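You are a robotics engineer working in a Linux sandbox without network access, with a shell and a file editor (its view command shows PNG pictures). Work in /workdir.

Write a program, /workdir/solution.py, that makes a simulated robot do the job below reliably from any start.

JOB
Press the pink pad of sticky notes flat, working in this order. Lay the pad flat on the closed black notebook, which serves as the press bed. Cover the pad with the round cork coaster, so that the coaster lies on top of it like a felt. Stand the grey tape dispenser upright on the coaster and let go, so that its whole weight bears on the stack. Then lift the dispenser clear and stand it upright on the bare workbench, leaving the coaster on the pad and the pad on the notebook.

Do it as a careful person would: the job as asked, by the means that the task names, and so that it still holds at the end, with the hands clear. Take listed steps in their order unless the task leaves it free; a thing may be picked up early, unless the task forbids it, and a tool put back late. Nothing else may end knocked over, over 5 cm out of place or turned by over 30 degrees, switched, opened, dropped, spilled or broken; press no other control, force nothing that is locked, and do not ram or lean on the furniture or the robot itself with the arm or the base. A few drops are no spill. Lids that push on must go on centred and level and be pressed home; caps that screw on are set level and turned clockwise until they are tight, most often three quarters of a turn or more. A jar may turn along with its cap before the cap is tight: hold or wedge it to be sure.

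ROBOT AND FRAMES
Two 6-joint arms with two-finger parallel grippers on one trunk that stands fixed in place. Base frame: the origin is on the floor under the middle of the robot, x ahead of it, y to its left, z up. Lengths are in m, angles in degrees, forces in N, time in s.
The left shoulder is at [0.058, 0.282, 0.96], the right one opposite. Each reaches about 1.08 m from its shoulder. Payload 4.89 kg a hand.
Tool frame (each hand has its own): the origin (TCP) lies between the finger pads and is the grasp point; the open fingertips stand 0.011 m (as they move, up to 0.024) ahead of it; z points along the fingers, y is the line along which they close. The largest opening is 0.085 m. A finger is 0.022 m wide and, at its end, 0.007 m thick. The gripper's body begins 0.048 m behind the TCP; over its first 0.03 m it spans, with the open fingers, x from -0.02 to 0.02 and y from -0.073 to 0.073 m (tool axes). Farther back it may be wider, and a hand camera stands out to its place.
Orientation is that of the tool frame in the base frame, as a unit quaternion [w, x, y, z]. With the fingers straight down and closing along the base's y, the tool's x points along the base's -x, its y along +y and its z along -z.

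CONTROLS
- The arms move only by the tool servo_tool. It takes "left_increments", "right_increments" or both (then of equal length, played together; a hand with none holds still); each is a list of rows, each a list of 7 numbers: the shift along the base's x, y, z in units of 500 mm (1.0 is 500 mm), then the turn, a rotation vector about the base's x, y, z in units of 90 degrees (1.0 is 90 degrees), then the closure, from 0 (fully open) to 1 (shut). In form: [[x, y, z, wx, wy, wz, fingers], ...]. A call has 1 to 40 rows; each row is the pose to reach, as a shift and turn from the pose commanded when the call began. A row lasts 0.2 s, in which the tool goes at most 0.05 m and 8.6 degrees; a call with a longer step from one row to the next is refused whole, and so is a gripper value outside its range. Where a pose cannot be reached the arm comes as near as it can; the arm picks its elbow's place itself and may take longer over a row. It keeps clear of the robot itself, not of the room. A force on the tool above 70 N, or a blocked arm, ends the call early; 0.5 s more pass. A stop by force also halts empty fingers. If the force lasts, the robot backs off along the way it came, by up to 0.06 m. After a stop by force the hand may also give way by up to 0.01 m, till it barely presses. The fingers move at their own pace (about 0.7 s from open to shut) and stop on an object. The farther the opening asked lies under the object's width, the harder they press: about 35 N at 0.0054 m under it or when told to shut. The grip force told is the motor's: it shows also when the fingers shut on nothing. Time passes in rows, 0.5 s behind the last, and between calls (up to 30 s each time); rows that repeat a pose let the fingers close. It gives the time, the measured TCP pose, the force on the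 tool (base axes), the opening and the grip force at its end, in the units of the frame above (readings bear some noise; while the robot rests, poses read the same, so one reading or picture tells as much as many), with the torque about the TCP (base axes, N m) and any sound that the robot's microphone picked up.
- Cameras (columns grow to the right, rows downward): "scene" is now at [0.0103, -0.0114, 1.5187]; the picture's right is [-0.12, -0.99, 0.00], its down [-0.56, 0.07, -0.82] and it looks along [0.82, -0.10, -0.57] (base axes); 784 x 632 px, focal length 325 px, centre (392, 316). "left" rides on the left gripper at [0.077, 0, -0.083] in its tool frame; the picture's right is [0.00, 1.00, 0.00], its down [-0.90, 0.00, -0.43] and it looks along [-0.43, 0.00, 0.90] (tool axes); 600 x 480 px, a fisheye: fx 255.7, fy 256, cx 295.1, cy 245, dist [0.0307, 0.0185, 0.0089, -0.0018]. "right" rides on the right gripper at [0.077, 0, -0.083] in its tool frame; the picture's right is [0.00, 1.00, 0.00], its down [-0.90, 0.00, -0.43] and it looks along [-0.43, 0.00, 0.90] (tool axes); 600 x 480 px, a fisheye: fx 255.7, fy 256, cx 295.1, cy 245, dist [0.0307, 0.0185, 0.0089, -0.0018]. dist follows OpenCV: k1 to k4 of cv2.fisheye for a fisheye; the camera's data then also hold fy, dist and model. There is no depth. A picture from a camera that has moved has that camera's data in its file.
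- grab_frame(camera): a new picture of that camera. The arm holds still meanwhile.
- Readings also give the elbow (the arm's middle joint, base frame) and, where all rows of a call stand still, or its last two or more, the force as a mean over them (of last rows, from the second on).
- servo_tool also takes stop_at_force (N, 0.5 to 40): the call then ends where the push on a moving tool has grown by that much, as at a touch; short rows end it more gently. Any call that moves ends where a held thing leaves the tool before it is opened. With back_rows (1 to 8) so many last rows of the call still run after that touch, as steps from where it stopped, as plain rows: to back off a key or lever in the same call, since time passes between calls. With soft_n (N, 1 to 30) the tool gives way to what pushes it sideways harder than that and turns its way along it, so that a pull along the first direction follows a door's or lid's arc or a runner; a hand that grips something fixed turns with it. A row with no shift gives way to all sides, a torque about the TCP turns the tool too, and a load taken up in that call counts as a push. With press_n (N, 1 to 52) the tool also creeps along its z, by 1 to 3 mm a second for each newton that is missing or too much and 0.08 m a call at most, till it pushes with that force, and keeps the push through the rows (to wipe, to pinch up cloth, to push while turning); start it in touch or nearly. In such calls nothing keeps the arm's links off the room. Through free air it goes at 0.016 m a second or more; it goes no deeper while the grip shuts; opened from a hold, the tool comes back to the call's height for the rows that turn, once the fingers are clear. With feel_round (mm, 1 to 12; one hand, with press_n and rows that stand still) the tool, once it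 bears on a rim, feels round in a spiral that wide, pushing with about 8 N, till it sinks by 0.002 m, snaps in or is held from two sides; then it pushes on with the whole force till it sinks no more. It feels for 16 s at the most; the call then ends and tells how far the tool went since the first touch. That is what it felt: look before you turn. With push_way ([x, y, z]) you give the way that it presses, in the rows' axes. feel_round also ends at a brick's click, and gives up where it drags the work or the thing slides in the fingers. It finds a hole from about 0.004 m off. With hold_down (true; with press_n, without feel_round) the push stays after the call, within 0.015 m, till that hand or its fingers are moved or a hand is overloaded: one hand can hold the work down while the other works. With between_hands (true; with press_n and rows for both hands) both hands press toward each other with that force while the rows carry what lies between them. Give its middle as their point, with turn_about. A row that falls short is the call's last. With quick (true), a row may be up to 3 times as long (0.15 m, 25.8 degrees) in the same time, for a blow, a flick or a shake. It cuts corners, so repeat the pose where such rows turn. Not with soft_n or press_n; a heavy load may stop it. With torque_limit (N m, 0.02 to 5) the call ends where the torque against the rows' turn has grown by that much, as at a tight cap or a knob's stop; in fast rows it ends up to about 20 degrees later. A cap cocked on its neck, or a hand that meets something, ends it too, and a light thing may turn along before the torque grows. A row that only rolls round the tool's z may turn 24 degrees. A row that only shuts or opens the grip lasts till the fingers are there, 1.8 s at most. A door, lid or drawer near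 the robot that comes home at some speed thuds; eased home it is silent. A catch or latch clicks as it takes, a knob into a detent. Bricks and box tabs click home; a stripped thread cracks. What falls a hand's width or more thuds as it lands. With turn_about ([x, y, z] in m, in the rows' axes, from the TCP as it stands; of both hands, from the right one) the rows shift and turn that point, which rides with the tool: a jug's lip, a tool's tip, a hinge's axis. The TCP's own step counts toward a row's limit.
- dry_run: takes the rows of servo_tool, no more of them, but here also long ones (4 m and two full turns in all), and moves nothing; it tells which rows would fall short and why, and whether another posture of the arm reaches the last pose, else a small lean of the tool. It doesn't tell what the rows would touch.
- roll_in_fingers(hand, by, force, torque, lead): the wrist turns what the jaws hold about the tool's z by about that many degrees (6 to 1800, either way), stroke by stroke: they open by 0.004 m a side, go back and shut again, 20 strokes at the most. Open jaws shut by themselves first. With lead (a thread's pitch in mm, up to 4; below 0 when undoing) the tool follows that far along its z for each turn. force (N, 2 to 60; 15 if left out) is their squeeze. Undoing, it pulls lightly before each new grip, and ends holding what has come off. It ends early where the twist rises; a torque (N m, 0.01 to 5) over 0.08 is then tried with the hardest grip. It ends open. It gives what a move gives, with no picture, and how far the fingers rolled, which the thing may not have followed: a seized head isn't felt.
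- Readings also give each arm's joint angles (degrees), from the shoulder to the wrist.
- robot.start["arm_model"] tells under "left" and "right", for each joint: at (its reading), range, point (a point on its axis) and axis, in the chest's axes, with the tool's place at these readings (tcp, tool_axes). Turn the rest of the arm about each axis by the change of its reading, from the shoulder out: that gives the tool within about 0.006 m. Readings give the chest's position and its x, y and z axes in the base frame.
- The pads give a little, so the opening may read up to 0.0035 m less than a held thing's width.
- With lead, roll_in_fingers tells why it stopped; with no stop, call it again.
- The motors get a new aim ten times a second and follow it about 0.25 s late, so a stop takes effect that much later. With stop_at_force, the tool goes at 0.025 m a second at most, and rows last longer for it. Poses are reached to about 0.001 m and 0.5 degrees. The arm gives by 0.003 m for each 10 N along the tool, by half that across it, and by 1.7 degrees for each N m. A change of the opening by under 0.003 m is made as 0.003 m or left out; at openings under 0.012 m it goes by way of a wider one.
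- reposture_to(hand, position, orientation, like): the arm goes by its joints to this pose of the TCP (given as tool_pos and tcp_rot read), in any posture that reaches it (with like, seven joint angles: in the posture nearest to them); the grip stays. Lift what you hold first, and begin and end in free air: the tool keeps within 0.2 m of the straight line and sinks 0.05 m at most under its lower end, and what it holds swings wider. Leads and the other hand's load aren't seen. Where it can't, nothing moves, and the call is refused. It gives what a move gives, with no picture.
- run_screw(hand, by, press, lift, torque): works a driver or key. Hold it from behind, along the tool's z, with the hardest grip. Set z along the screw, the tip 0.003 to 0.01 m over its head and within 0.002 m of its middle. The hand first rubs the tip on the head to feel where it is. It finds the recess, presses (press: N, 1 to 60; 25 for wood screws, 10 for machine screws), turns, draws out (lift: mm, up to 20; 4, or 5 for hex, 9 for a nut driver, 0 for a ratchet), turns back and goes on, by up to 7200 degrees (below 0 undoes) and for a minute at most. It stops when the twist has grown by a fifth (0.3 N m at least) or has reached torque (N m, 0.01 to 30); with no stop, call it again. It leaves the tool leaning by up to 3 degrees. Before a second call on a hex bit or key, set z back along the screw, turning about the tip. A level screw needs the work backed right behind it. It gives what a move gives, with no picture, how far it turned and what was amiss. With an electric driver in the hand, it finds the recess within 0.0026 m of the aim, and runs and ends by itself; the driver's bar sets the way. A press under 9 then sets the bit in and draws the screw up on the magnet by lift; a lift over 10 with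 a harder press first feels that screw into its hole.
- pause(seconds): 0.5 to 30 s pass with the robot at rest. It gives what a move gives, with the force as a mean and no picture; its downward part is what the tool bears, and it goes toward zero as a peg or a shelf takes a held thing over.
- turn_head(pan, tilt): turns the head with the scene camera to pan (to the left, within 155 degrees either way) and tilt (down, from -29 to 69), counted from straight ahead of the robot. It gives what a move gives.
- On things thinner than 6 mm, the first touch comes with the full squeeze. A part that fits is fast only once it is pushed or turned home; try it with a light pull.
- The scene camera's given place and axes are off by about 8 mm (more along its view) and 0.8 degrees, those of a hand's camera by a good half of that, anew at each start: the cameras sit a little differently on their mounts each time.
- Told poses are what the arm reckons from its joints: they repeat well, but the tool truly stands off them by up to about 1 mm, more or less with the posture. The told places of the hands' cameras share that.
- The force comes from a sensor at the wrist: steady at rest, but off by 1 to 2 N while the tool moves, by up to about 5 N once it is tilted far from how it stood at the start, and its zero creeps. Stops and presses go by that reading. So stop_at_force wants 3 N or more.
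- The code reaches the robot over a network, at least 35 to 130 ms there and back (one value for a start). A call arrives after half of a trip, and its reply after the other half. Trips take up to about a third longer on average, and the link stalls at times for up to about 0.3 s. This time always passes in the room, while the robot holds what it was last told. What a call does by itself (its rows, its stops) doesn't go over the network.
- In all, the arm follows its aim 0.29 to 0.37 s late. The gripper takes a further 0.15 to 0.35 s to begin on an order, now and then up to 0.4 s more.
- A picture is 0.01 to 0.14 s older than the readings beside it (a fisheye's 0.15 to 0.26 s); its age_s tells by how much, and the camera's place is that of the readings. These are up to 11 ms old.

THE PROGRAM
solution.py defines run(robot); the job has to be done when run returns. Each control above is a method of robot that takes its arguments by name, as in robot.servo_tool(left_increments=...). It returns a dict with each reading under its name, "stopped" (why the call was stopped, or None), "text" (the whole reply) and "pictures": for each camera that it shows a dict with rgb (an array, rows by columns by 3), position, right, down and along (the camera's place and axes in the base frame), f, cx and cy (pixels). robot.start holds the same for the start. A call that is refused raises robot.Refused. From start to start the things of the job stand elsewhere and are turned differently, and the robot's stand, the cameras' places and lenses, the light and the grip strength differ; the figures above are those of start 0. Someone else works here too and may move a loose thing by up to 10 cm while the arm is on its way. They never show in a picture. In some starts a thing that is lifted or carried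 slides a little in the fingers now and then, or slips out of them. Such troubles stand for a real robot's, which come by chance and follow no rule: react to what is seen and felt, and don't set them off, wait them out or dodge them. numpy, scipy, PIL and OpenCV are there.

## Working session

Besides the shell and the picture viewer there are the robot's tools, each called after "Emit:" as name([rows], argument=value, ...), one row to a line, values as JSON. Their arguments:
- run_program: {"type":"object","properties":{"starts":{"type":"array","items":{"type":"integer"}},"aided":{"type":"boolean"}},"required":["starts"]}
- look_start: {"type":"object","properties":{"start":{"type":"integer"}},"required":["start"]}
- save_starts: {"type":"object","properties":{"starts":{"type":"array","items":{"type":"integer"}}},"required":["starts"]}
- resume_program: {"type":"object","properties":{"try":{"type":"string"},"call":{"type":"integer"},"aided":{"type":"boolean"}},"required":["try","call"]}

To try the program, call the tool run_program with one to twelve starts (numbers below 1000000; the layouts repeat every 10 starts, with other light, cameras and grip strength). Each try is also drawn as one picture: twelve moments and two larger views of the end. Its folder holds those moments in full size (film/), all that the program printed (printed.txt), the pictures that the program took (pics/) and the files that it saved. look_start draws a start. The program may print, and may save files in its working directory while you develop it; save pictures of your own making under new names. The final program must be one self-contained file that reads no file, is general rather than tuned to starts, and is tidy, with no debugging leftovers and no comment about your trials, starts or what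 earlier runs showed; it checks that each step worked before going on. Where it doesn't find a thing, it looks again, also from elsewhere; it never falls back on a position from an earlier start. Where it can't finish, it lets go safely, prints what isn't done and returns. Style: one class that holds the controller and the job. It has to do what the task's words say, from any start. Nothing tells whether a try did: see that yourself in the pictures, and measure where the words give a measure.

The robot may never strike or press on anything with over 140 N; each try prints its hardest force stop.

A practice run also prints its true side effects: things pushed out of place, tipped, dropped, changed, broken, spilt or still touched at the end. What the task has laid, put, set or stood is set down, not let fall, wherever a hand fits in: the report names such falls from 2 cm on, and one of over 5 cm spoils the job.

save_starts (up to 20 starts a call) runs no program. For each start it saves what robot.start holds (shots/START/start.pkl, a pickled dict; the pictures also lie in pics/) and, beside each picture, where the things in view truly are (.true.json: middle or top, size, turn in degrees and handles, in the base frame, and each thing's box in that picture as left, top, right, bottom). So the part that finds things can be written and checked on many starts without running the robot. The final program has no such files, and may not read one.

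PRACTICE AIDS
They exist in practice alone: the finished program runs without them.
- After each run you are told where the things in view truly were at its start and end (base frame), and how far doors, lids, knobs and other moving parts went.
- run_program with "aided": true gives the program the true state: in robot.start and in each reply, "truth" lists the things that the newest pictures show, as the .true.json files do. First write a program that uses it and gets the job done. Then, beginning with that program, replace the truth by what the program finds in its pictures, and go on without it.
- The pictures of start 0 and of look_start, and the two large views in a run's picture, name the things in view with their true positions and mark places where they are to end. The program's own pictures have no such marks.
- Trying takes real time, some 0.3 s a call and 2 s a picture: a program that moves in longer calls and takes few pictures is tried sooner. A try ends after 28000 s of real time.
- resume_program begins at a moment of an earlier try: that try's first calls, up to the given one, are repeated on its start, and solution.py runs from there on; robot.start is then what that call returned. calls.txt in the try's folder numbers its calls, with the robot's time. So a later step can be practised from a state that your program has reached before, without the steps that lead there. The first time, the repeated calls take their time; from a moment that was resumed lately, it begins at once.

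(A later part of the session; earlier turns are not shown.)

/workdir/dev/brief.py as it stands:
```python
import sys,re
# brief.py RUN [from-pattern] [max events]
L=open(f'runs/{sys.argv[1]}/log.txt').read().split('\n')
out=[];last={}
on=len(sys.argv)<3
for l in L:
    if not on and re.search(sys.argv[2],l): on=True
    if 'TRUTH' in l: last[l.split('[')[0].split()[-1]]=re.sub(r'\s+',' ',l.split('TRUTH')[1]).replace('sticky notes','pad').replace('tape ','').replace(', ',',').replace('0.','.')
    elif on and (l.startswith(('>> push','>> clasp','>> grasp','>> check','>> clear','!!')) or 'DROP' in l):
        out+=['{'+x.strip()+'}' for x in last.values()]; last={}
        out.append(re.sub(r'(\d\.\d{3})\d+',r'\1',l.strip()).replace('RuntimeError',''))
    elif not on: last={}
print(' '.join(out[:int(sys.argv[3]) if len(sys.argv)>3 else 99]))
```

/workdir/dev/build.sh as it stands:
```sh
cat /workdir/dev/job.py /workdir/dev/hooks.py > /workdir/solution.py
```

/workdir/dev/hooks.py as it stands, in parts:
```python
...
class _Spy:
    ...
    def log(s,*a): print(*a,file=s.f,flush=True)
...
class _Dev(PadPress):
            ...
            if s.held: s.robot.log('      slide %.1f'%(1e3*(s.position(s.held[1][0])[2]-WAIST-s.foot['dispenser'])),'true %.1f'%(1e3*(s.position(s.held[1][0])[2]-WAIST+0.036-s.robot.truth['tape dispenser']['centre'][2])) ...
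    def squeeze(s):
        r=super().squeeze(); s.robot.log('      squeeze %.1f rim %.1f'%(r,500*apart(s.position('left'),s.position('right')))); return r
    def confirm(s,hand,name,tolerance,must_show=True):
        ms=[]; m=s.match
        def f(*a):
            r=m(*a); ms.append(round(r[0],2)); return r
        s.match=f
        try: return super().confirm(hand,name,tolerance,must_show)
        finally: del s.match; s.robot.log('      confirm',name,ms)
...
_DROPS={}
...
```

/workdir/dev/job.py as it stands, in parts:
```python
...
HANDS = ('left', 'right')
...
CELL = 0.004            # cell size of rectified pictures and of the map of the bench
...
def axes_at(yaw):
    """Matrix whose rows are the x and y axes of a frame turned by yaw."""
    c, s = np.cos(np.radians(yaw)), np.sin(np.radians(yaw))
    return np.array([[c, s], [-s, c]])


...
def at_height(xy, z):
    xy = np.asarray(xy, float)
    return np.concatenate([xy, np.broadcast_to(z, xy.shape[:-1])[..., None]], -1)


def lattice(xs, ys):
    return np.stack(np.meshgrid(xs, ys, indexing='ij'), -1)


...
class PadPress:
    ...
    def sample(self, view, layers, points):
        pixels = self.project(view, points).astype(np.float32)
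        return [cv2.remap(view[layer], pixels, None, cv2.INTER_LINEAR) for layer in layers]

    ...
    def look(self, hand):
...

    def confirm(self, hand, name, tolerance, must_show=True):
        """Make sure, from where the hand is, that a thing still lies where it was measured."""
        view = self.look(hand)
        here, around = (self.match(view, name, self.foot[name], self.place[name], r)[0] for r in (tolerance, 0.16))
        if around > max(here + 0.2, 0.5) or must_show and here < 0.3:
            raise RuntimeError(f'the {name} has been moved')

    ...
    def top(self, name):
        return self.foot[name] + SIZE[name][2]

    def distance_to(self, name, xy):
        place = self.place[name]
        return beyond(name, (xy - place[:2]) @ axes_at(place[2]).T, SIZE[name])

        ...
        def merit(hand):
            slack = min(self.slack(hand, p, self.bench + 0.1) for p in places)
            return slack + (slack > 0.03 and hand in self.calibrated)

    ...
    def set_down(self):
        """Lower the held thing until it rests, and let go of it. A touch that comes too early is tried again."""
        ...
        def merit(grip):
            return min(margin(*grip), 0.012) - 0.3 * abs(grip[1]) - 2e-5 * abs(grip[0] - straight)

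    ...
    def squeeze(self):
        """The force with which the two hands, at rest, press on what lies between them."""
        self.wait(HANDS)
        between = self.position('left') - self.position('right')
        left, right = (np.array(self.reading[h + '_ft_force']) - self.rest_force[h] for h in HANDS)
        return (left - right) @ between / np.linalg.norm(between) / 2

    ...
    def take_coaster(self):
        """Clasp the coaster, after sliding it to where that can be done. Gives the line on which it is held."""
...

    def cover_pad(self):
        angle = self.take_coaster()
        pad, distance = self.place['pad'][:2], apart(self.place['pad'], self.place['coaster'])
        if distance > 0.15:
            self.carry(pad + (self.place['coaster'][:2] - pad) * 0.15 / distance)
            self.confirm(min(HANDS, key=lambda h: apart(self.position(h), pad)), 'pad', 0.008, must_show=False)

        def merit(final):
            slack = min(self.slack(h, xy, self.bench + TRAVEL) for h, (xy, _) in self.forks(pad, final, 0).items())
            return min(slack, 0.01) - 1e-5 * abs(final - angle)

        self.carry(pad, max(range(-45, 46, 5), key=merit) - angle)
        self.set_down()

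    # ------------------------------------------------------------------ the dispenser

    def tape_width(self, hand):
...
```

```bash
cd /workdir; awk '/>> put_away/{c++} c==2' runs/023_start2/log.txt | sed -n 8,40p | cut -c1-170; echo; awk '/DROP/{c++} c==1' runs/023_start26/log.txt | grep -v servo | head -40 | cut -c1-170
```

```text
>> grasp left dispenser -83.32910212842218 0.0 0.032 0.046 0.02
296 481s servo l9 [0.7436, -0.052, 0.9099] F[0.7, 0.4, 0.0] w0.0851 g0.1  
297 482s servo l3 [0.7437, -0.0522, 0.8856] F[0.2, 0.1, 0.1] w0.0851 g0.1  
298 pic left
      see dispenser [ 7.4200e-01 -5.9000e-02  9.4348e+01] foot 0.773 score 0.92 n 54 err 0.9 -2.7 0.3
299 484s servo l3 [0.7418, -0.0588, 0.8851] F[0.3, 0.4, 0.0] w0.0851 g0.0  
300 488s servo l20 [0.742, -0.0582, 0.8127] F[-0.2, 0.7, 0.4] w0.0851 g0.1  stopped in row 20 (left hand): TOUCH; th
301 489s servo l3 [0.7415, -0.0584, 0.8233] F[0.4, 0.2, -0.5] w0.0851 g0.1  
302 492s servo l4 [0.7415, -0.0583, 0.8243] F[0.9, 0.4, -0.7] w0.058 g36.6 T[-0.07, 0.12, 0.01] 
303 pic left
>> carry [0.74782472 0.33844357]
304 494s servo l6 [0.742, -0.0581, 0.8577] F[-0.1, 0.2, -6.6] w0.058 g37.0 T[-0.01, 0.01, 0.01] 
      TRUTH coaster [0.737, -0.101, 0.786] -57.0 tilt 0
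      TRUTH tape dispenser [0.742, -0.055, 0.851] -86.0 tilt 19
305 495s servo l5 [0.7433, -0.0018, 0.8581] F[0.3, -0.2, 0.1] w0.0464 g0.0  stopped in row 5 (left hand): the held thing left the tool; the commanded pose is now the meas
      TRUTH sticky notes [0.711, -0.163, 0.778] -118.0 tilt 0
      TRUTH coaster [0.731, -0.112, 0.784] -56.0 tilt 10
      TRUTH tape dispenser [0.739, -0.03, 0.809] -83.0 tilt 10
!! carry RuntimeError('the dispenser slipped out')
!! put_away RuntimeError('the dispenser slipped out')
>> recover
306 497s servo l4 [0.7432, -0.002, 0.8579] F[0.3, -0.3, 0.2] w0.0851 g0.0  
307 499s servo l3 [0.7427, -0.0018, 0.9106] F[0.5, 0.3, -0.4] w0.0851 g0.0  
>> check_things
308 503s servo l17 [0.5003, 0.4997, 0.98] F[0.7, 0.0, 0.3] w0.0851 g0.1  
309 507s servo r18 [0.7944, 0.0289, 0.9498] F[0.1, 0.2, 0.4] w0.0851 g0.0  
310 pic right
      see dispenser [ 7.4000e-01 -2.3000e-02  9.6477e+01] foot 0.760 score 0.96 n 72 err 1.2 6.6 -0.5

   DROP coaster 0.07553305902977517
      TRUTH coaster [0.766, 0.079, 0.779] 89.0 tilt 20
!! carry RuntimeError('test drop')
!! cover_pad RuntimeError('test drop')
>> recover
      squeeze -0.1 rim 58.6
      squeeze 0.4 rim 57.5
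      squeeze 0.4 rim 57.1
      squeeze 0.6 rim 55.7
      squeeze 1.1 rim 55.0
      squeeze 3.3 rim 54.0
      squeeze 4.4 rim 53.5
      squeeze 4.3 rim 53.5
>> check_things
144 pic left
      see dispenser [ 0.722  0.327 98.478] foot 0.759 score 0.94 n 72 err 2.5 -4.5 -0.5
146 pic left
      see coaster [ 0.767  0.076 -0.004] foot 0.772 score 0.96 n 70 err 1.2 -2.8 -0.0
148 pic left
      see pad [0.689 0.018 6.457] foot 0.772 score 1.00 n 65 err 1.4 1.3 1.5
150 pic left
      see pad [0.689 0.019 6.425] foot 0.772 score 1.00 n 66 err 0.6 1.7 1.4
152 pic left
      see notebook [7.4000e-01 7.0000e-03 9.6635e+01] foot 0.759 score 0.95 n 42 err -3.0 3.5 0.6
>> lay_pad
>> clear_coaster
154 pic left
      see coaster [ 0.767  0.076 -0.001] foot 0.772 score 0.96 n 71 err 1.3 -3.1 0.0
>> clasp_coaster 10
157 pic left
      confirm coaster [0.38, 0.38]
      TRUTH coaster [0.766, 0.079, 0.779] 89.0 tilt 19
      TRUTH coaster [0.766, 0.079, 0.779] 89.0 tilt 20
      squeeze -0.4 rim 56.6
      squeeze -0.6 rim 55.6
      squeeze -0.6 rim 54.4
      squeeze -0.1 rim 53.5
      squeeze 2.2 rim 52.9
      squeeze 3.4 rim 52.7
      squeeze 4.0 rim 52.6
```

```bash
cd /workdir; grep -n -E 'TRUTH|>>|!!|DROP|see pad|confirm' runs/023_start26/log.txt | awk -F: '$1<262' | tail -52 | cut -c1-150
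```

```text
42:      see pad [ 0.767 -0.466 62.111] foot 0.759 score 0.98 n 72 err 0.6 -3.9 3.1
50:      see pad [ 0.765 -0.462 58.912] foot 0.759 score 1.00 n 72 err -0.6 -0.5 -0.1
51:>> grasp right pad -31.088427684298296 0 0.0166189300593787 0.073 0.0
55:      see pad [ 0.766 -0.462 58.561] foot 0.759 score 1.00 n 61 err -0.0 -0.1 -0.4
59:>> carry [0.73940574 0.00554946] 36.99348232142444
61:      TRUTH sticky notes [0.766, -0.462, 0.783] -121.0 tilt 0
63:      TRUTH sticky notes [0.762, -0.404, 0.782] -117.0 tilt 0
65:      TRUTH sticky notes [0.759, -0.346, 0.783] -112.0 tilt 0
67:      TRUTH sticky notes [0.756, -0.286, 0.783] -107.0 tilt 0
69:      TRUTH sticky notes [0.753, -0.228, 0.783] -103.0 tilt 0
71:      TRUTH sticky notes [0.749, -0.17, 0.783] -98.0 tilt 0
73:      TRUTH sticky notes [0.749, -0.17, 0.796] -98.0 tilt 0
75:      TRUTH sticky notes [0.746, -0.111, 0.797] -94.0 tilt 0
77:      TRUTH sticky notes [0.743, -0.053, 0.795] -89.0 tilt 0
79:      TRUTH sticky notes [0.739, 0.005, 0.797] -85.0 tilt 0
81:      confirm notebook [0.92, 0.92]
82:>> set_down
84:      TRUTH sticky notes [0.739, 0.005, 0.778] -85.0 tilt 0
87:>> check_things
98:      see pad [7.390e-01 5.000e-03 5.462e+00] foot 0.772 score 1.00 n 72 err 0.1 0.5 0.5
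102:>> cover_pad
103:>> calibrate left
107:      see pad [7.370e-01 2.000e-03 5.309e+00] foot 0.772 score 1.00 n 72 err -1.6 -3.3 0.3
110:      see pad [7.460e-01 2.000e-03 5.461e+00] foot 0.772 score 1.00 n 72 err 7.1 -2.7 0.5
114:      see pad [0.745 0.011 5.43 ] foot 0.772 score 1.00 n 72 err 5.6 5.6 0.4
120:>> push_coaster left 35.34879520565397 [0.81564517 0.57855247] [[0.725, 0.12, 0.759], [0.748, 0.136, 0.759]]
124:      confirm coaster [0.98, 0.98]
129:      TRUTH coaster [0.795, 0.169, 0.763] 86.0 tilt 0
135:>> clasp_coaster -45
139:      confirm coaster [0.81, 0.81]
168:      TRUTH coaster [0.795, 0.172, 0.763] 86.0 tilt 0
175:      TRUTH coaster [0.797, 0.17, 0.763] 88.0 tilt 0
181:>> carry [0.78926763 0.14843746]
183:      TRUTH coaster [0.797, 0.17, 0.793] 88.0 tilt 0
187:      TRUTH coaster [0.789, 0.148, 0.793] 88.0 tilt 1
191:      confirm pad [1.0, 1.0]
192:>> carry [0.74081666 0.00647794] 0
194:      TRUTH coaster [0.789, 0.148, 0.804] 88.0 tilt 1
198:      TRUTH sticky notes [0.688, 0.017, 0.778] -85.0 tilt 0
199:      TRUTH coaster [0.774, 0.101, 0.804] 89.0 tilt 1
203:      TRUTH coaster [0.766, 0.078, 0.804] 89.0 tilt 1
208:      TRUTH coaster [0.766, 0.078, 0.804] 89.0 tilt 2
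210:   DROP coaster 0.07553305902977517
212:      TRUTH coaster [0.766, 0.079, 0.779] 89.0 tilt 20
214:!! carry RuntimeError('test drop')
215:!! cover_pad RuntimeError('test drop')
216:>> recover
241:>> check_things
251:      see pad [0.689 0.018 6.457] foot 0.772 score 1.00 n 65 err 1.4 1.3 1.5
254:      see pad [0.689 0.019 6.425] foot 0.772 score 1.00 n 66 err 0.6 1.7 1.4
258:>> lay_pad
259:>> clear_coaster
```

```bash
cd /workdir; python3 - <<'E'
s=open('dev/job.py').read()
def rep(a,b):
    global s
    assert s.count(a)==1,(s.count(a),a)
    s=s.replace(a,b)
rep("def confirm(self, hand, name, tolerance, must_show=True):","def confirm(self, hand, name, tolerance):")
rep("or must_show and here < 0.3:","or here < 0.3:")
a=s.index("    def cover_pad"); b=s.index("        def merit(final)")
s=s[:a]+'''    def stray_pink(self, hand):
        """The area of the pad that shows well outside the place where the pad was measured."""
        xy = self.place['pad'][:2] + lattice(*[np.arange(-0.11, 0.11, CELL)] * 2)
        pink, valid = self.sample(self.look(hand), ('pad', 'valid'), at_height(xy, self.top('pad')))
        stray = (pink * valid > 0.7) & (abs(self.distance_to('pad', xy) - 0.042) < 0.028)
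        return cv2.medianBlur(stray.astype(np.uint8), 3).sum() * CELL ** 2

    def cover_pad(self):
        angle = self.take_coaster()
        pad = self.place['pad'][:2]

'''+s[b:]
rep('''key=merit) - angle)
        self.set_down()
''','''key=merit) - angle)
        if max(self.stray_pink(hand) for hand in HANDS) > 3e-4:
            raise RuntimeError('the pad has been moved')
        self.set_down()
''')
open('dev/job.py','w').write(s)
h=open('dev/hooks.py').read()
h=h.replace("tolerance,must_show=True","tolerance").replace("tolerance,must_show","tolerance")
h=h.replace("    def squeeze(s):","    def stray_pink(s,hand):\n        r=super().stray_pink(hand); s.robot.log('      stray %.1f cm2'%(r*1e4)); return r\n    def squeeze(s):")
open('dev/hooks.py','w').write(h)
E
cat > dev/drops.py <<'E'

import os,random
random.seed(os.urandom(8))
_DROPS.update(dispenser=[random.uniform(0.04,0.08)])
ROUNDS=21
_tc=_Dev.take_coaster
_once=[1]
def _take(s):
    a=_tc(s)
    if _once:
        _once.pop(); d=random.uniform(0.025,0.07)*axes_at(random.uniform(60,300))[0]; s.place['pad'][:2]+=d; s.robot.log('   DROP-fake pad shift',d)
    return a
_Dev.take_coaster=_take
E
cat dev/job.py dev/hooks.py dev/drops.py > solution.py
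```

```text
(no output)
```

Emit:
run_program(starts=[5,15,135,1], aided=true)

```text
start 5: the program ran to its end; ended at 565 s after 381 calls; force stops 0; side effects: none; picture: runs/024_start5/film.png
truly, at the start (base frame, m): sticky notes middle [0.803, -0.496, 0.765], turned -100.0 degrees; notebook middle [0.743, -0.146, 0.766], turned 50.0 degrees; coaster middle [0.81, 0.151, 0.763], turned -12.0 degrees; tape dispenser middle [0.704, 0.419, 0.796], turned -2.0 degrees; plywood workbench top [0.97, -0.15, 0.76], turned 180.0 degrees; microfibre cloth middle [1.043, 0.345, 0.763], its own corners [[1.149, 0.48, 0.763], [0.911, 0.451, 0.763], [0.936, 0.21, 0.764], [1.179, 0.238, 0.764]], 100% lying open
truly, at the end (base frame, m): sticky notes middle [0.742, -0.144, 0.778], turned -130.0 degrees; notebook middle [0.743, -0.146, 0.766], turned 50.0 degrees; coaster middle [0.743, -0.15, 0.786], turned -2.0 degrees; tape dispenser middle [0.715, 0.419, 0.796], turned 2.0 degrees; plywood workbench top [0.97, -0.15, 0.76], turned 180.0 degrees; teal memory stick middle [0.914, -0.11, 0.764], turned -108.0 degrees; orange memory stick middle [0.922, -0.073, 0.764], turned -76.0 degrees; remote power key middle [0.957, -0.177, 0.771], slid to -0.0 (shut 0.0, open 0.002); remote colour key middle [0.945, -0.207, 0.771], slid to -0.0 (shut 0.0, open 0.002); light strip remote middle [0.94, -0.205, 0.765], turned 180.0 degrees; remote dim key middle [0.932, -0.238, 0.771], slid to -0.0 (shut 0.0, open 0.002); mobile phone middle [0.965, 0.037, 0.764], turned -156.0 degrees; rechargeable battery middle [0.956, -0.301, 0.771], turned -176.0 degrees; rechargeable battery middle [0.963, -0.318, 0.771], turned -177.0 degrees; rechargeable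 battery middle [0.957, -0.347, 0.771], turned -12.0 degrees; battery tray middle [0.96, -0.34, 0.767], turned 180.0 degrees
truly, parts that move: remote dim key slides from 0 (shut) to 2 (open) mm: -0 at the start, -0 to -0 on the way, -0 at the end; remote colour key slides from 0 (shut) to 2 (open) mm: -0 at the start, -0 to -0 on the way, -0 at the end; remote power key slides from 0 (shut) to 2 (open) mm: -0 at the start, -0 to -0 on the way, -0 at the end; copier power key slides from 0 (shut) to 2 (open) mm: -0 at the start, -0 to -0 on the way, -0 at the end; copier copy key slides from 0 (shut) to 2 (open) mm: -0 at the start, -0 to -0 on the way, -0 at the end; copier erase key slides from 0 (shut) to 2 (open) mm: -0 at the start, -0 to -0 on the way, -0 at the end; spray bottle trigger turns from 0 (shut) to 20 (open) degrees: -0 at the start, -0 to -0 on the way, -0 at the end
While trying to cover the pad with the coaster: the pad has been moved.
While trying to stand the dispenser on the coaster: test drop.
The pad has been pressed.

start 15: the program ran to its end; ended at 701 s after 434 calls; force stops 0; side effects: none; picture: runs/024_start15/film.png
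truly, at the start (base frame, m): sticky notes middle [0.803, -0.496, 0.765], turned -100.0 degrees; notebook middle [0.743, -0.146, 0.766], turned 50.0 degrees; coaster middle [0.81, 0.151, 0.763], turned -12.0 degrees; tape dispenser middle [0.704, 0.419, 0.796], turned -2.0 degrees; plywood workbench top [0.97, -0.15, 0.76], turned 180.0 degrees; remote dim key middle [0.932, -0.238, 0.771], slid to -0.0 (shut 0.0, open 0.002); light strip remote middle [0.94, -0.205, 0.765], turned 180.0 degrees; remote colour key middle [0.945, -0.207, 0.771], slid to -0.0 (shut 0.0, open 0.002); rechargeable battery middle [0.956, -0.301, 0.771], turned -176.0 degrees; teal memory stick middle [0.914, -0.11, 0.764], turned -108.0 degrees; mobile phone middle [0.965, 0.037, 0.764], turned -156.0 degrees; rechargeable battery middle [0.957, -0.347, 0.771], turned -12.0 degrees; rechargeable battery middle [0.963, -0.318, 0.771], turned -177.0 degrees; battery tray middle [0.96, -0.34, 0.767], turned 180.0 degrees
truly, at the end (base frame, m): sticky notes middle [0.742, -0.146, 0.778], turned -130.0 degrees; notebook middle [0.743, -0.146, 0.766], turned 50.0 degrees; coaster middle [0.742, -0.141, 0.786], turned -12.0 degrees; tape dispenser middle [0.724, 0.42, 0.796], turned 6.0 degrees; plywood workbench top [0.97, -0.15, 0.76], turned 180.0 degrees; teal memory stick middle [0.914, -0.11, 0.764], turned -108.0 degrees; orange memory stick middle [0.922, -0.073, 0.764], turned -76.0 degrees; remote power key middle [0.957, -0.177, 0.771], slid to -0.0 (shut 0.0, open 0.002); remote colour key middle [0.945, -0.207, 0.771], slid to -0.0 (shut 0.0, open 0.002); light strip remote middle [0.94, -0.205, 0.765], turned 180.0 degrees; remote dim key middle [0.932, -0.238, 0.771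], slid to -0.0 (shut 0.0, open 0.002); mobile phone middle [0.965, 0.037, 0.764], turned -156.0 degrees; rechargeable battery middle [0.956, -0.301, 0.771], turned -176.0 degrees; rechargeable battery middle [0.963, -0.318, 0.771], turned -177.0 degrees; rechargeable battery middle [0.957, -0.347, 0.771], turned -12.0 degrees; battery tray middle [0.96, -0.34, 0.767], turned 180.0 degrees
truly, parts that move: remote dim key slides from 0 (shut) to 2 (open) mm: -0 at the start, -0 to -0 on the way, -0 at the end; remote colour key slides from 0 (shut) to 2 (open) mm: -0 at the start, -0 to -0 on the way, -0 at the end; remote power key slides from 0 (shut) to 2 (open) mm: -0 at the start, -0 to -0 on the way, -0 at the end; copier power key slides from 0 (shut) to 2 (open) mm: -0 at the start, -0 to -0 on the way, -0 at the end; copier copy key slides from 0 (shut) to 2 (open) mm: -0 at the start, -0 to -0 on the way, -0 at the end; copier erase key slides from 0 (shut) to 2 (open) mm: -0 at the start, -0 to -0 on the way, -0 at the end
While trying to cover the pad with the coaster: the coaster slipped out.
While trying to stand the dispenser on the coaster: test drop.
While trying to stand the dispenser on the bare bench: a finger met something beside the dispenser.
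While trying to stand the dispenser on the bare bench: the jaws missed the dispenser.
The pad has been pressed.

start 135: the program ran to its end; ended at 692 s after 429 calls; force stops 0; side effects: tape dispenser was let fall 3 cm into its place; picture: runs/024_start135/film.png
truly, at the start (base frame, m): sticky notes middle [0.803, -0.496, 0.765], turned -100.0 degrees; notebook middle [0.743, -0.146, 0.766], turned 50.0 degrees; coaster middle [0.81, 0.151, 0.763], turned -12.0 degrees; tape dispenser middle [0.704, 0.419, 0.796], turned -2.0 degrees; plywood workbench top [0.97, -0.15, 0.76], turned 180.0 degrees; remote dim key middle [0.932, -0.238, 0.771], slid to -0.0 (shut 0.0, open 0.002); remote colour key middle [0.945, -0.207, 0.771], slid to -0.0 (shut 0.0, open 0.002); light strip remote middle [0.94, -0.205, 0.765], turned 180.0 degrees; teal memory stick middle [0.914, -0.11, 0.764], turned -108.0 degrees; rechargeable battery middle [0.956, -0.301, 0.771], turned -176.0 degrees; remote power key middle [0.957, -0.177, 0.771], slid to -0.0 (shut 0.0, open 0.002); rechargeable battery middle [0.963, -0.318, 0.771], turned -177.0 degrees; rechargeable battery middle [0.957, -0.347, 0.771], turned -12.0 degrees; battery tray middle [0.96, -0.34, 0.767], turned 180.0 degrees; orange memory stick middle [0.922, -0.073, 0.764], turned -76.0 degrees; rechargeable battery middle [0.964, -0.376, 0.771], turned -167.0 degrees
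truly, at the end (base frame, m): sticky notes middle [0.742, -0.14, 0.778], turned -132.0 degrees; notebook middle [0.742, -0.142, 0.766], turned 51.0 degrees; coaster middle [0.738, -0.138, 0.786], turned 10.0 degrees; tape dispenser middle [0.741, -0.049, 0.809], turned 5.0 degrees; plywood workbench top [0.97, -0.15, 0.76], turned 180.0 degrees; orange memory stick middle [0.922, -0.073, 0.764], turned -76.0 degrees; teal memory stick middle [0.914, -0.11, 0.764], turned -108.0 degrees; mobile phone middle [0.965, 0.037, 0.764], turned -156.0 degrees; remote power key middle [0.957, -0.177, 0.771], slid to -0.0 (shut 0.0, open 0.002); light strip remote middle [0.94, -0.205, 0.765], turned 180.0 degrees; remote colour key middle [0.945, -0.207, 0.771], slid to -0.0 (shut 0.0, open 0.002); remote dim key middle [0.932, -0.238, 0.771], slid to -0.0 (shut 0.0, open 0.002); sponge middle [1.1, 0.005, 0.776]; wireless charging pad middle [1.072, -0.15, 0.764], turned 180.0 degrees; rechargeable battery middle [0.956, -0.301, 0.771], turned -176.0 degrees; rechargeable battery middle [0.963, -0.318, 0.771], turned -177.0 degrees
truly, parts that move: remote dim key slides from 0 (shut) to 2 (open) mm: -0 at the start, -0 to -0 on the way, -0 at the end; remote colour key slides from 0 (shut) to 2 (open) mm: -0 at the start, -0 to -0 on the way, -0 at the end; remote power key slides from 0 (shut) to 2 (open) mm: -0 at the start, -0 to -0 on the way, -0 at the end; copier power key slides from 0 (shut) to 2 (open) mm: -0 at the start, -0 to -0 on the way, -0 at the end; copier copy key slides from 0 (shut) to 2 (open) mm: -0 at the start, -0 to -0 on the way, -0 at the end; copier erase key slides from 0 (shut) to 2 (open) mm: -0 at the start, -0 to -0 on the way, -0 at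 the end
While trying to lay the pad on the notebook: the pad slipped out.
While trying to cover the pad with the coaster: the coaster slipped out.
While trying to stand the dispenser on the coaster: test drop.
While trying to stand the dispenser on the coaster: the dispenser slid in the fingers.
While trying to stand the dispenser on the bare bench: the dispenser slipped out.
Not done: stand the dispenser on the bare bench.

start 1: the program ran to its end; ended at 614 s after 405 calls; force stops 0; side effects: none; picture: runs/024_start1/film.png
truly, at the start (base frame, m): sticky notes middle [0.681, -0.277, 0.765], turned -175.0 degrees; notebook middle [0.743, 0.062, 0.766], turned -105.0 degrees; coaster middle [0.706, 0.255, 0.763], turned 88.0 degrees; tape dispenser middle [0.71, 0.463, 0.796], turned -39.0 degrees; plywood workbench top [0.97, -0.05, 0.76], turned 180.0 degrees
truly, at the end (base frame, m): sticky notes middle [0.744, 0.06, 0.778], turned 168.0 degrees; notebook middle [0.743, 0.062, 0.766], turned -105.0 degrees; coaster middle [0.744, 0.059, 0.786], turned 81.0 degrees; tape dispenser middle [0.751, 0.055, 0.825], turned -37.0 degrees; plywood workbench top [0.97, -0.05, 0.76], turned 180.0 degrees; teal memory stick middle [0.914, -0.01, 0.764], turned -108.0 degrees; orange memory stick middle [0.922, 0.027, 0.764], turned -76.0 degrees; remote power key middle [0.957, -0.077, 0.771], slid to -0.0 (shut 0.0, open 0.002); remote colour key middle [0.945, -0.107, 0.771], slid to -0.0 (shut 0.0, open 0.002); light strip remote middle [0.94, -0.105, 0.765], turned 180.0 degrees; mobile phone middle [0.965, 0.137, 0.764], turned -156.0 degrees; remote dim key middle [0.932, -0.138, 0.771], slid to -0.0 (shut 0.0, open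 0.002); rechargeable battery middle [0.956, -0.201, 0.771], turned -176.0 degrees; rechargeable battery middle [0.963, -0.218, 0.771], turned -177.0 degrees; wireless charging pad middle [1.072, -0.05, 0.764], turned 180.0 degrees; sponge middle [1.1, 0.105, 0.776]
truly, parts that move: copier power key slides from 0 (shut) to 2 (open) mm: -0 at the start, -0 to -0 on the way, -0 at the end; copier copy key slides from 0 (shut) to 2 (open) mm: -0 at the start, -0 to -0 on the way, -0 at the end; remote dim key slides from 0 (shut) to 2 (open) mm: -0 at the start, -0 to -0 on the way, -0 at the end; remote colour key slides from 0 (shut) to 2 (open) mm: -0 at the start, -0 to -0 on the way, -0 at the end; remote power key slides from 0 (shut) to 2 (open) mm: -0 at the start, -0 to -0 on the way, -0 at the end; spray bottle trigger turns from 0 (shut) to 20 (open) degrees: -0 at the start, -0 to -0 on the way, -0 at the end
While trying to cover the pad with the coaster: the pad has been moved.
While trying to cover the pad with the coaster: the coaster has been moved.
While trying to stand the dispenser on the coaster: test drop.
While trying to stand the dispenser on the bare bench: the jaws missed the dispenser.
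While trying to stand the dispenser on the bare bench: a finger met something beside the dispenser.
Not done: stand the dispenser on the bare bench.
```

```bash
cd /workdir; for s in 5 15 135 1; do echo "== $s"; python3 dev/brief.py 024_start$s 'DROP-fake' 60; grep stray runs/024_start$s/log.txt | tr -d '\n'; echo; done; n=$(grep -n "coaster slipped" runs/024_start15/log.txt | head -1 | cut -d: -f1); sed -n "$((n-26)),${n}p" runs/024_start15/log.txt | cut -c1-210
```

```text
== 5
DROP-fake pad shift [-0.051 -0.042] {coaster [.691,-.184,.804] -8.0 tilt 0} !! cover_pad ('the pad has been moved') {coaster [.81,.153,.763] -7.0 tilt 0} >> check_things >> clasp_coaster -35 {coaster [.741,-.141,.786] -3.0 tilt 0} >> check_things >> grasp left dispenser -1.286 0.0 0.032 0.046 0.02 {dispenser [.745,-.069,.844] -1.0 tilt 0} DROP dispenser 0.073 {pad [.742,-.145,.778] -13.0 tilt 0} {coaster [.743,-.151,.786] -2.0 tilt 0} {dispenser [.745,-.069,.816] .0 tilt 17} !! carry ('test drop') !! weigh_down ('test drop') >> check_things >> grasp left dispenser 1.713 0.0 0.032 0.046 0.02 {dispenser [.709,.42,.796] 2.0 tilt 0} >> check_things >> grasp left dispenser 2.478 0.0 0.032 0.046 0.02 {dispenser [.753,-.151,.825] 2.0 tilt 0} >> check_things >> grasp left dispenser 0.044 0.0 0.032 0.046 0.02 {dispenser [.715,.419,.796] 2.0 tilt 0} >> check_things
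      stray 34.6 cm2      stray 0.0 cm2      stray 0.0 cm2      stray 0.0 cm2
== 15
DROP-fake pad shift [-0.000 -0.031] {coaster [.78,.008,.763] -7.0 tilt 0} !! carry ('the coaster slipped out') !! cover_pad ('the coaster slipped out') >> check_things >> clasp_coaster 40 {coaster [.741,-.142,.787] -2.0 tilt 0} >> check_things >> grasp left dispenser -0.621 0.0 0.032 0.046 0.02 {dispenser [.747,-.085,.844] -1.0 tilt 0} DROP dispenser 0.055 {pad [.742,-.147,.778] -13.0 tilt 0} {coaster [.746,-.158,.786] -17.0 tilt 0} {dispenser [.749,-.081,.817] 5.0 tilt 20} !! carry ('test drop') !! weigh_down ('test drop') >> check_things >> grasp left dispenser 6.381 0.0 0.032 0.046 0.02 !! grasp ('a finger met something beside the dispenser') !! put_away ('a finger met something beside the dispenser') >> check_things >> grasp left dispenser 6.938 0.0 0.032 0.046 0.02 {dispenser [.747,-.066,.815] 5.0 tilt 15} !! grasp ('the jaws missed the dispenser') !! put_away ('the jaws missed the dispenser') {dispenser [.753,-.069,.813] 4.0 tilt 14} >> check_things >> grasp left dispenser 5.311 0.0 0.032 0.046 0.02 {dispenser [.726,.42,.796] 5.0 tilt 0} >> check_things >> clasp_coaster 0 {coaster [.742,-.142,.786] -12.0 tilt 0} >> check_things >> grasp left dispenser 5.032 0.0 0.032 0.046 0.02 {dispenser [.751,-.142,.825] 6.0 tilt 0} >> check_things >> grasp left dispenser 4.864 0.0 0.032 0.046 0.02 {dispenser [.724,.42,.796] 6.0 tilt 0} >> check_things
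      stray 0.0 cm2      stray 0.0 cm2      stray 0.0 cm2      stray 0.0 cm2
== 135
DROP-fake pad shift [-0.039 -0.020] {coaster [.755,-.007,.77] -12.0 tilt 9} !! carry ('the coaster slipped out') !! cover_pad ('the coaster slipped out') >> check_things >> push_coaster left 49.072 [-0.655 -0.755] [[0.797, 0.042, 0.759], [0.758, -0.002, 0.764]] {coaster [.72,-.044,.78] -12.0 tilt 9} >> clasp_coaster -45 {pad [.742,-.144,.778] -132.0 tilt 0} {coaster [.741,-.142,.786] 7.0 tilt 0} >> check_things >> grasp left dispenser -0.965 0.0 0.032 0.046 0.02 {dispenser [.745,-.076,.845] -1.0 tilt 0} DROP dispenser 0.064 {coaster [.744,-.155,.786] 9.0 tilt 0} {dispenser [.746,-.075,.816] 1.0 tilt 18} !! carry ('test drop') !! weigh_down ('test drop') >> check_things >> grasp left dispenser 1.640 0.0 0.032 0.046 0.02 {dispenser [.721,.419,.796] 3.0 tilt 0} >> check_things >> clasp_coaster 0 {coaster [.74,-.142,.786] 9.0 tilt 0} >> check_things >> grasp left dispenser 3.687 0.0 0.032 0.046 0.02 {dispenser [.723,.364,.796] 5.0 tilt 0} !! carry ('the dispenser slid in the fingers') !! weigh_down ('the dispenser slid in the fingers') >> check_things >> grasp left dispenser 5.489 0.0 0.032 0.046 0.02 {dispenser [.751,-.139,.825] 5.0 tilt 0} >> check_things >> grasp left dispenser 4.066 0.0 0.032 0.046 0.02 {dispenser [.746,-.044,.81] 4.0 tilt 11} {pad [.742,-.14,.778] -132.0 tilt 0} {notebook [.742,-.142,.766] 51.0 tilt 0} {coaster [.738,-.138,.786] 1.0 tilt 0} !! carry ('the dispenser slipped out') !! put_away ('the dispenser slipped out') {dispenser [.741,-.049,.809] 5.0 tilt 0} >> check_things
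      stray 0.0 cm2      stray 0.0 cm2      stray 0.0 cm2      stray 0.0 cm2
== 1
DROP-fake pad shift [ 0.000 -0.029 ] {coaster [.742,.03,.804] 79.0 tilt 2} !! cover_pad ('the pad has been moved') {coaster [.706,.254,.763] 78.0 tilt 0} >> check_things >> clasp_coaster -5 {coaster [.796,.238,.763] 79.0 tilt 0} !! clasp_coaster ('the coaster has been moved') !! cover_pad ('the coaster has been moved') >> check_things >> push_coaster left -4.201 [-0.997  0.073] [[0.862, 0.232, 0.759], [0.784, 0.238, 0.759]] {coaster [.727,.242,.763] 79.0 tilt 0} >> clasp_coaster -15 {coaster [.74,.06,.786] 68.0 tilt 0} >> check_things >> grasp left dispenser -38.544 0.0 0.032 0.046 0.02 {dispenser [.741,.127,.845] -39.0 tilt 0} DROP dispenser 0.072 {coaster [.733,.042,.786] 66.0 tilt 0} {dispenser [.741,.13,.814] -44.0 tilt 17} !! carry ('test drop') !! weigh_down ('test drop') >> check_things >> grasp left dispenser -39.202 0.0 0.032 0.046 0.02 {coaster [.733,.042,.786] 66.0 tilt 0} {dispenser [.745,.135,.812] -42.0 tilt 17} !! grasp ('the jaws missed the dispenser') !! put_away ('the jaws missed the dispenser') >> check_things >> grasp left dispenser -36.992 0.0 0.032 0.046 0.02 !! grasp ('a finger met something beside the dispenser') !! put_away ('a finger met something beside the dispenser') >> check_things >> grasp left dispenser -36.788 0.0 0.032 0.046 0.02 {dispenser [.691,.469,.796] -37.0 tilt 0} >> check_things >> clasp_coaster 0 {coaster [.744,.059,.786] 81.0 tilt 0} >> check_things >> grasp left dispenser -36.324 0.0 0.032 0.046 0.02 {dispenser [.751,.055,.825] -37.0 tilt 0} >> check_things
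      stray 7.7 cm2      stray 0.0 cm2      stray 0.0 cm2      stray 0.0 cm2      stray 0.0 cm2      stray 0.0 cm2
 92 158s servo l4 [0.8449, 0.1993, 0.8028] F[3.7, 4.9, -0.9] w0.0344 g1.7 r4 [0.7791, 0.1044, 0.7997] F[-3.9, -5.6, -0.1] w0.0333 g3.0  
      TRUTH coaster [0.812, 0.151, 0.78] -18.0 tilt 1
 93 160s servo l3 [0.8449, 0.1993, 0.8028] F[3.8, 5.0, -1.0] w0.0344 g0.9 r3 [0.7791, 0.1044, 0.7997] F[-4.0, -5.2, -0.6] w0.0333 g3.0  
      squeeze 6.3 rim 57.7
 94 162s servo l5 [0.8294, 0.1466, 0.8026] F[3.1, 3.9, -0.5] w0.0339 g1.1 r5 [0.7707, 0.0479, 0.7996] F[-3.2, -3.6, 0.1] w0.0365 g1.1  
      TRUTH coaster [0.8, 0.097, 0.778] -14.0 tilt 2
 95 164s servo l3 [0.8294, 0.1467, 0.8027] F[3.2, 4.0, -0.4] w0.0339 g0.7 r3 [0.7708, 0.048, 0.7997] F[-3.0, -3.8, 0.5] w0.0365 g0.9  
      squeeze 4.8 rim 57.4
 96 166s servo l5 [0.8139, 0.0947, 0.803] F[3.5, 4.3, -0.6] w0.0339 g1.1 r5 [0.7626, -0.0078, 0.8007] F[-3.8, -4.0, -0.4] w0.0365 g0.4  
      TRUTH coaster [0.788, 0.043, 0.779] -10.0 tilt 2
 97 167s servo l3 [0.8139, 0.0949, 0.8028] F[3.3, 3.9, -0.7] w0.0339 g0.9 r3 [0.7626, -0.0076, 0.8006] F[-3.3, -3.8, -0.5] w0.0365 g0.7  
      squeeze 4.8 rim 57.3
 98 169s servo l3 [0.8145, 0.095, 0.816] F[3.8, 3.0, -1.0] w0.0339 g1.5 r3 [0.7635, -0.0074, 0.8138] F[-3.5, -3.9, -0.1] w0.0365 g0.8  
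      TRUTH coaster [0.789, 0.043, 0.792] -10.0 tilt 2
 99 170s servo l3 [0.8144, 0.0951, 0.8167] F[3.8, 3.5, -0.9] w0.0344 g1.2 r3 [0.7635, -0.0076, 0.8138] F[-3.6, -4.5, -0.5] w0.0365 g1.3  
      squeeze 5.1 rim 57.3
100 172s servo l5 [0.7977, 0.041, 0.8158] F[-0.2, 0.2, -0.3] w0.0368 g0.1 r5 [0.7557, -0.0621, 0.8147] F[0.0, -0.1, 0.2] w0.0355 g0.2  
      TRUTH coaster [0.78, 0.008, 0.763] -7.0 tilt 0
101 174s servo l3 [0.7977, 0.041, 0.8158] F[0.2, 0.3, -0.4] w0.0368 g0.1 r3 [0.7557, -0.0621, 0.8147] F[-0.1, -0.2, 0.3] w0.0355 g0.1  
      squeeze 0.2 rim 55.7
102 175s servo l1 [0.7968, 0.0399, 0.8159] F[0.5, 0.0, -0.5] w0.0368 g0.0 r1 [0.7566, -0.061, 0.8146] F[-0.1, -0.3, 0.2] w0.0355 g0.1  
103 176s servo l3 [0.7968, 0.04, 0.8158] F[0.5, -0.2, -0.3] w0.0368 g0.1 r3 [0.7566, -0.061, 0.8146] F[-0.3, -0.6, 0.1] w0.0355 g0.1  
      squeeze 0.2 rim 54.4
104 177s servo l1 [0.7967, 0.039, 0.8158] F[0.4, 0.0, -0.3] w0.0368 g0.1 r1 [0.7567, -0.0602, 0.8147] F[-0.4, -0.5, 0.2] w0.0355 g0.1  
105 179s servo l3 [0.7967, 0.0391, 0.8158] F[0.4, 0.0, -0.3] w0.0368 g0.0 r3 [0.7567, -0.0603, 0.8147] F[-0.4, -0.2, 0.3] w0.0355 g0.1  
      squeeze 0.1 rim 53.6
!! carry RuntimeError('the coaster slipped out')
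```

```bash
cd /workdir; cat > dev/hold.py <<'E'
import sys,re,glob
for run in sys.argv[1:]:
  for f in sorted(glob.glob(f'runs/{run}/log.txt')):
    on=False;out=[];last=None
    for l in open(f):
        if l.startswith('>> clasp'): on='c'
        if on=='c' and l.startswith('>> carry'): on=True; out.append('|')
        if on is True:
            m=re.search(r'servo l(\d+) .* w([\d.]+) g.* w([\d.]+) g',l)
            if m:
                w='%.0f/%.0f'%(1e3*float(m[2]),1e3*float(m[3]))
                if w!=last: out.append('w'+w)
                last=w
                if 'stopped' in l: out.append('STOP')
            if 'squeeze' in l: out.append(l.split()[1])
            if l.startswith('!!') or 'DROP' in l: out.append(l.strip()[:45]); on=False
            if l.startswith('>> check'): on=False
    print(f.split('/')[1],' '.join(out))
E
python3 dev/hold.py '024*' '023*' '020*'; n=$(grep -n "coaster slipped" runs/024_start135/log.txt | head -1 | cut -d: -f1); sed -n "$((n-19)),$((n-6))p" runs/024_start135/log.txt | cut -c1-210
```

```text
024_start1 | w35/36 7.5 7.2 6.7 6.9 6.6 6.0 !! cover_pad RuntimeError('the pad has been m | 6.7 6.1 w36/36 w35/36 6.3 6.0 6.7 w36/36 6.5 w36/27 STOP w35/36 | w36/36 8.2 6.8 STOP w36/35
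024_start135 | w37/34 6.0 5.5 w36/34 w37/34 4.7 6.9 w36/37 STOP 0.0 0.3 0.5 1.6 2.9 !! carry RuntimeError('the coaster slipped ou | w34/36 7.0 6.3 5.5 w33/36 STOP w36/36 | w33/36 w36/36 8.1 7.6 STOP
024_start15 | w34/33 6.3 w34/36 4.8 4.8 5.1 w37/36 0.2 0.2 0.1 !! carry RuntimeError('the coaster slipped ou | w36/36 6.5 7.6 6.7 6.9 STOP | 7.0 6.4 w36/30 STOP w35/35 w36/35
024_start5 | w34/35 7.3 w35/35 6.4 6.6 w35/36 w35/35 8.3 w35/36 7.4 6.3 8.3 w35/35 7.6 w35/36 w35/35 7.4 !! cover_pad RuntimeError('the pad has been m | w36/33 6.7 5.5 5.8 6.4 6.8 6.3 6.5 6.5 6.2 STOP w36/36
023_start2 | w34/37 8.2 w34/33 8.5 8.1 8.1 8.5 DROP coaster 0.09412188325414257 | w35/33 6.6 6.8 STOP w34/36 | 6.6 7.9 8.1 6.4 STOP w37/36
023_start26 | w36/36 4.6 4.6 5.2 4.5 4.0 5.9 DROP coaster 0.07553305902977517 | w35/36 5.2 6.6 5.5 w35/35 5.4 w36/35 5.8 STOP w35/35 | w36/36 4.7 5.0 5.6 6.0 4.9 5.4 STOP w35/35
023_start34 | w36/36 5.3 5.2 6.4 5.7 6.3 5.4 5.2 DROP coaster 0.05789745910131746 | w35/34 7.4 7.8 w34/33 STOP w34/36
023_start37 | w36/35 5.7 7.1 7.0 6.9 6.9 DROP coaster 0.0650759808563889 | 7.3 6.9 w36/36 STOP w36/35
020_start138 | w33/36 7.0 w36/36 STOP !! carry RuntimeError('the coaster slipped on | 8.3 6.9 8.8 7.4 8.2 8.0 STOP w36/35
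020_start241 | w36/36 7.0 7.6 STOP !! carry RuntimeError('the coaster slipped as | 6.6 7.6 7.0 7.4 6.3 6.4 w36/35 STOP
020_start242 | w35/35 8.7 8.6 9.1 8.5 8.7 8.7 w34/35 STOP w34/34
020_start243 | w37/32 w36/36 7.5 7.2 6.6 7.7 7.2 6.6 5.4 6.4 6.6 6.2 STOP
020_start244 | w34/35 7.6 6.0 6.8 w34/34 STOP 1.6 !! carry RuntimeError('the coaster slipped on | w36/36 6.3 6.4 7.7 6.3 6.6 6.7 STOP
020_start245 | w33/34 6.7 7.1 6.8 7.1 6.8 6.4 6.8 6.7 6.5 w32/34 STOP w36/36
020_start246 | w35/34 7.8 w34/34 8.1 7.6 7.6 7.7 w35/34 STOP w37/36
020_start247 | w35/36 7.1 7.4 7.0 7.5 6.2 6.2 7.2 STOP
020_start248 | w34/34 8.8 7.7 7.5 7.8 6.6 w33/33 STOP !! carry RuntimeError('the coaster slipped on
020_start249 | | w36/33 6.1 5.4 5.9 5.8 5.0 6.1 6.5 6.3 w36/36 STOP
020_start250 | w36/34 6.4 6.5 5.7 w37/34 6.0 6.1 6.5 6.1 5.8 w33/34 STOP w36/37
123 206s servo l3 [0.8029, 0.095, 0.8157] F[4.2, 5.2, -0.5] w0.0367 g0.4 r3 [0.7459, -0.0033, 0.8143] F[-4.7, -5.3, -0.3] w0.0341 g1.0  
      squeeze 6.9 rim 56.8
124 208s servo l5 [0.7844, 0.0426, 0.8145] F[0.2, 0.4, -0.5] w0.0365 g0.1 r5 [0.7276, -0.0559, 0.8145] F[-0.1, -0.3, 0.1] w0.0367 g0.5  stopped in row 5 (right hand): the held thing left the tool; the commanded
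      TRUTH coaster [0.756, -0.006, 0.794] -13.0 tilt 0
125 210s servo l3 [0.7845, 0.0429, 0.815] F[0.1, 0.2, -0.4] w0.0365 g0.1 r3 [0.7276, -0.0558, 0.8144] F[0.0, 0.4, -0.1] w0.0367 g0.0  
      TRUTH coaster [0.755, -0.007, 0.77] -12.0 tilt 9
      squeeze 0.0 rim 57.0
126 211s servo l1 [0.7844, 0.042, 0.8151] F[0.0, 0.5, -0.5] w0.0365 g0.0 r1 [0.7275, -0.0546, 0.8144] F[0.0, -0.3, -0.2] w0.0367 g0.1  
127 212s servo l3 [0.7844, 0.042, 0.8151] F[0.1, 0.2, -0.2] w0.0365 g0.1 r3 [0.7275, -0.0546, 0.8144] F[0.0, -0.2, 0.1] w0.0367 g0.0  
      squeeze 0.3 rim 56.1
128 213s servo l1 [0.7832, 0.0409, 0.815] F[0.0, 0.3, -0.3] w0.0365 g0.1 r1 [0.7289, -0.0538, 0.8143] F[-0.3, -0.2, -0.2] w0.0367 g0.1  
129 214s servo l3 [0.7833, 0.041, 0.815] F[0.0, 0.6, -0.4] w0.0365 g0.0 r3 [0.7289, -0.0539, 0.8144] F[-0.2, -0.3, 0.0] w0.0367 g0.1  
      squeeze 0.5 rim 54.7
130 215s servo l1 [0.7833, 0.0402, 0.8149] F[0.1, 2.1, -0.3] w0.0365 g0.1 r1 [0.7288, -0.0532, 0.8141] F[-0.6, -1.1, 0.2] w0.0367 g0.1  
```

```bash
cd /workdir; for s in 138 241 244 248; do f=runs/020_start$s/log.txt; n=$(grep -n "coaster slipped" $f | head -1 | cut -d: -f1); echo == $s; sed -n "$((n-7)),${n}p" $f | cut -c1-230; done; echo; grep -c "coaster slipped" runs/019_*/log.txt | tr '\n' ' '; python3 dev/hold.py '019*' | cut -c1-200
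```

```text
== 138
135 226s servo l3 [0.7687, 0.2644, 0.7842] F[1.4, 6.4, 1.5] w0.0331 g1.8 r3 [0.739, 0.1545, 0.7829] F[-2.4, -5.8, 2.4] w0.036 g0.9  
      squeeze 6.3 rim 56.9
>> carry [0.75426524 0.17921157]
136 228s servo l6 [0.7687, 0.2638, 0.8148] F[2.4, 6.6, 0.0] w0.0331 g1.3 r6 [0.739, 0.1539, 0.8126] F[-2.4, -6.5, -0.3] w0.036 g0.6  
137 229s servo l3 [0.7688, 0.2638, 0.8149] F[2.6, 6.8, 0.2] w0.0331 g1.1 r3 [0.739, 0.1539, 0.8127] F[-2.3, -6.6, -0.6] w0.036 g0.2  
      squeeze 7.0 rim 56.9
138 232s servo l4 [0.7685, 0.2339, 0.8144] F[0.0, 2.0, 0.3] w0.0364 g0.0 r4 [0.7397, 0.1244, 0.813] F[-0.2, -0.9, -0.3] w0.036 g0.2  stopped in row 4 (left hand): the held thing left the tool; the commanded pose is now the measure
!! carry RuntimeError('the coaster slipped on the way')
== 241
129 206s servo l2 [0.8108, 0.2465, 0.8159] F[5.1, 5.8, 0.5] w0.0357 g0.5 r2 [0.7315, 0.1654, 0.8132] F[-5.1, -5.2, -0.3] w0.0357 g0.1  
130 207s servo l3 [0.8103, 0.2467, 0.8162] F[5.9, 5.9, 0.3] w0.0357 g0.2 r3 [0.7312, 0.1655, 0.8135] F[-5.3, -5.6, -0.6] w0.0357 g0.3  
      squeeze 7.6 rim 56.7
131 pic right
      confirm pad [0.99, 0.99]
>> carry [0.74196051 0.05873281] 0
132 208s servo l2 [0.8103, 0.2469, 0.816] F[0.9, 1.0, 0.1] w0.0357 g0.2 r2 [0.731, 0.1654, 0.8133] F[-0.8, -1.6, -0.5] w0.0357 g0.1  stopped in row 2 (left hand): the arm was blocked (hand on something outside); the commanded pose
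!! carry RuntimeError('the coaster slipped as it was lifted')
== 244
      squeeze 6.0 rim 57.3
 96 164s servo l3 [0.8054, 0.2242, 0.8162] F[5.5, 4.1, -0.1] w0.0344 g1.6 r3 [0.7248, 0.1426, 0.8139] F[-4.3, -4.6, -0.2] w0.0348 g2.5  
 97 165s servo l3 [0.8054, 0.2242, 0.8163] F[5.4, 4.4, -0.2] w0.0344 g2.3 r3 [0.7247, 0.1426, 0.814] F[-4.3, -4.6, -0.9] w0.0348 g2.6  
      squeeze 6.8 rim 57.4
 98 167s servo l4 [0.8038, 0.1906, 0.8156] F[4.5, 5.2, -0.1] w0.034 g1.8 r4 [0.7229, 0.1094, 0.8129] F[-4.9, -4.3, -0.2] w0.0348 g2.3  
 99 168s servo l3 [0.8038, 0.1907, 0.8154] F[1.0, 1.5, -0.1] w0.0336 g1.1 r3 [0.723, 0.109, 0.8132] F[-0.8, -0.6, -0.5] w0.034 g0.9  stopped in row 2 (right hand): the held thing left the tool; the commanded pose is now the measur
      squeeze 1.6 rim 57.5
!! carry RuntimeError('the coaster slipped on the way')
== 248
 93 158s servo l6 [0.7712, 0.1875, 0.8245] F[2.4, 7.8, 0.4] w0.0343 g1.6 r6 [0.7417, 0.0768, 0.8221] F[-2.1, -6.6, 0.2] w0.034 g1.5  
 94 159s servo l3 [0.7712, 0.1876, 0.8245] F[2.7, 8.0, 0.5] w0.034 g1.9 r3 [0.7417, 0.0769, 0.8222] F[-1.8, -6.5, -0.1] w0.034 g1.5  
      squeeze 7.8 rim 57.3
 95 161s servo l6 [0.7724, 0.1372, 0.8237] F[1.4, 7.7, 0.1] w0.034 g1.4 r6 [0.7431, 0.0266, 0.8221] F[-2.1, -6.2, 0.2] w0.034 g1.7  
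 96 163s servo l3 [0.7722, 0.1371, 0.8236] F[0.8, 7.1, -0.1] w0.034 g1.7 r3 [0.7429, 0.0264, 0.8223] F[-1.5, -5.5, 0.3] w0.034 g1.6  
      squeeze 6.6 rim 57.3
 97 166s servo l6 [0.7729, 0.087, 0.8246] F[-0.1, 2.8, 0.4] w0.0332 g0.4 r6 [0.7434, -0.0241, 0.8229] F[-0.4, -1.4, 1.1] w0.0328 g0.6  stopped in row 6 (left hand): the held thing left the tool; the commanded pose is now the measu
!! carry RuntimeError('the coaster slipped on the way')

runs/019_start130/log.txt:0 runs/019_start131/log.txt:0 runs/019_start132/log.txt:0 runs/019_start133/log.txt:0 runs/019_start134/log.txt:0 runs/019_start135/log.txt:0 runs/019_start136/log.txt:0 runs/019_start137/log.txt:0 runs/019_start138/log.txt:0 runs/019_start139/log.txt:0 019_start130 | w36/36 6.1 7.1 6.7 6.3 5.7 5.5 STOP
019_start131 | w36/36 6.6 7.5 6.7 5.8 6.1 6.4 STOP w35/35
019_start132 | w36/36 7.3 8.1 8.9 7.7 8.1 8.3 STOP
019_start133 | w32/34 8.3 7.8 7.7 7.9 7.7 9.0 8.3 7.4 7.0 w32/33 STOP w35/36
019_start134 | w36/36 5.8 5.5 5.7 5.9 6.1 5.9 5.8 6.0 STOP
019_start135 | w34/36 7.8 7.5 7.4 7.0 7.5 7.2 6.5 7.1 6.6 STOP w36/36
019_start136 | w35/36 6.5 6.8 6.3 5.2 6.8 6.0 STOP
019_start137 | w34/36 6.2 7.1 5.5 6.0 6.5 6.2 STOP w36/35
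019_start138 
019_start139 | w36/36 7.0 5.9 6.3 5.2 5.3 5.8 STOP w35/35
```

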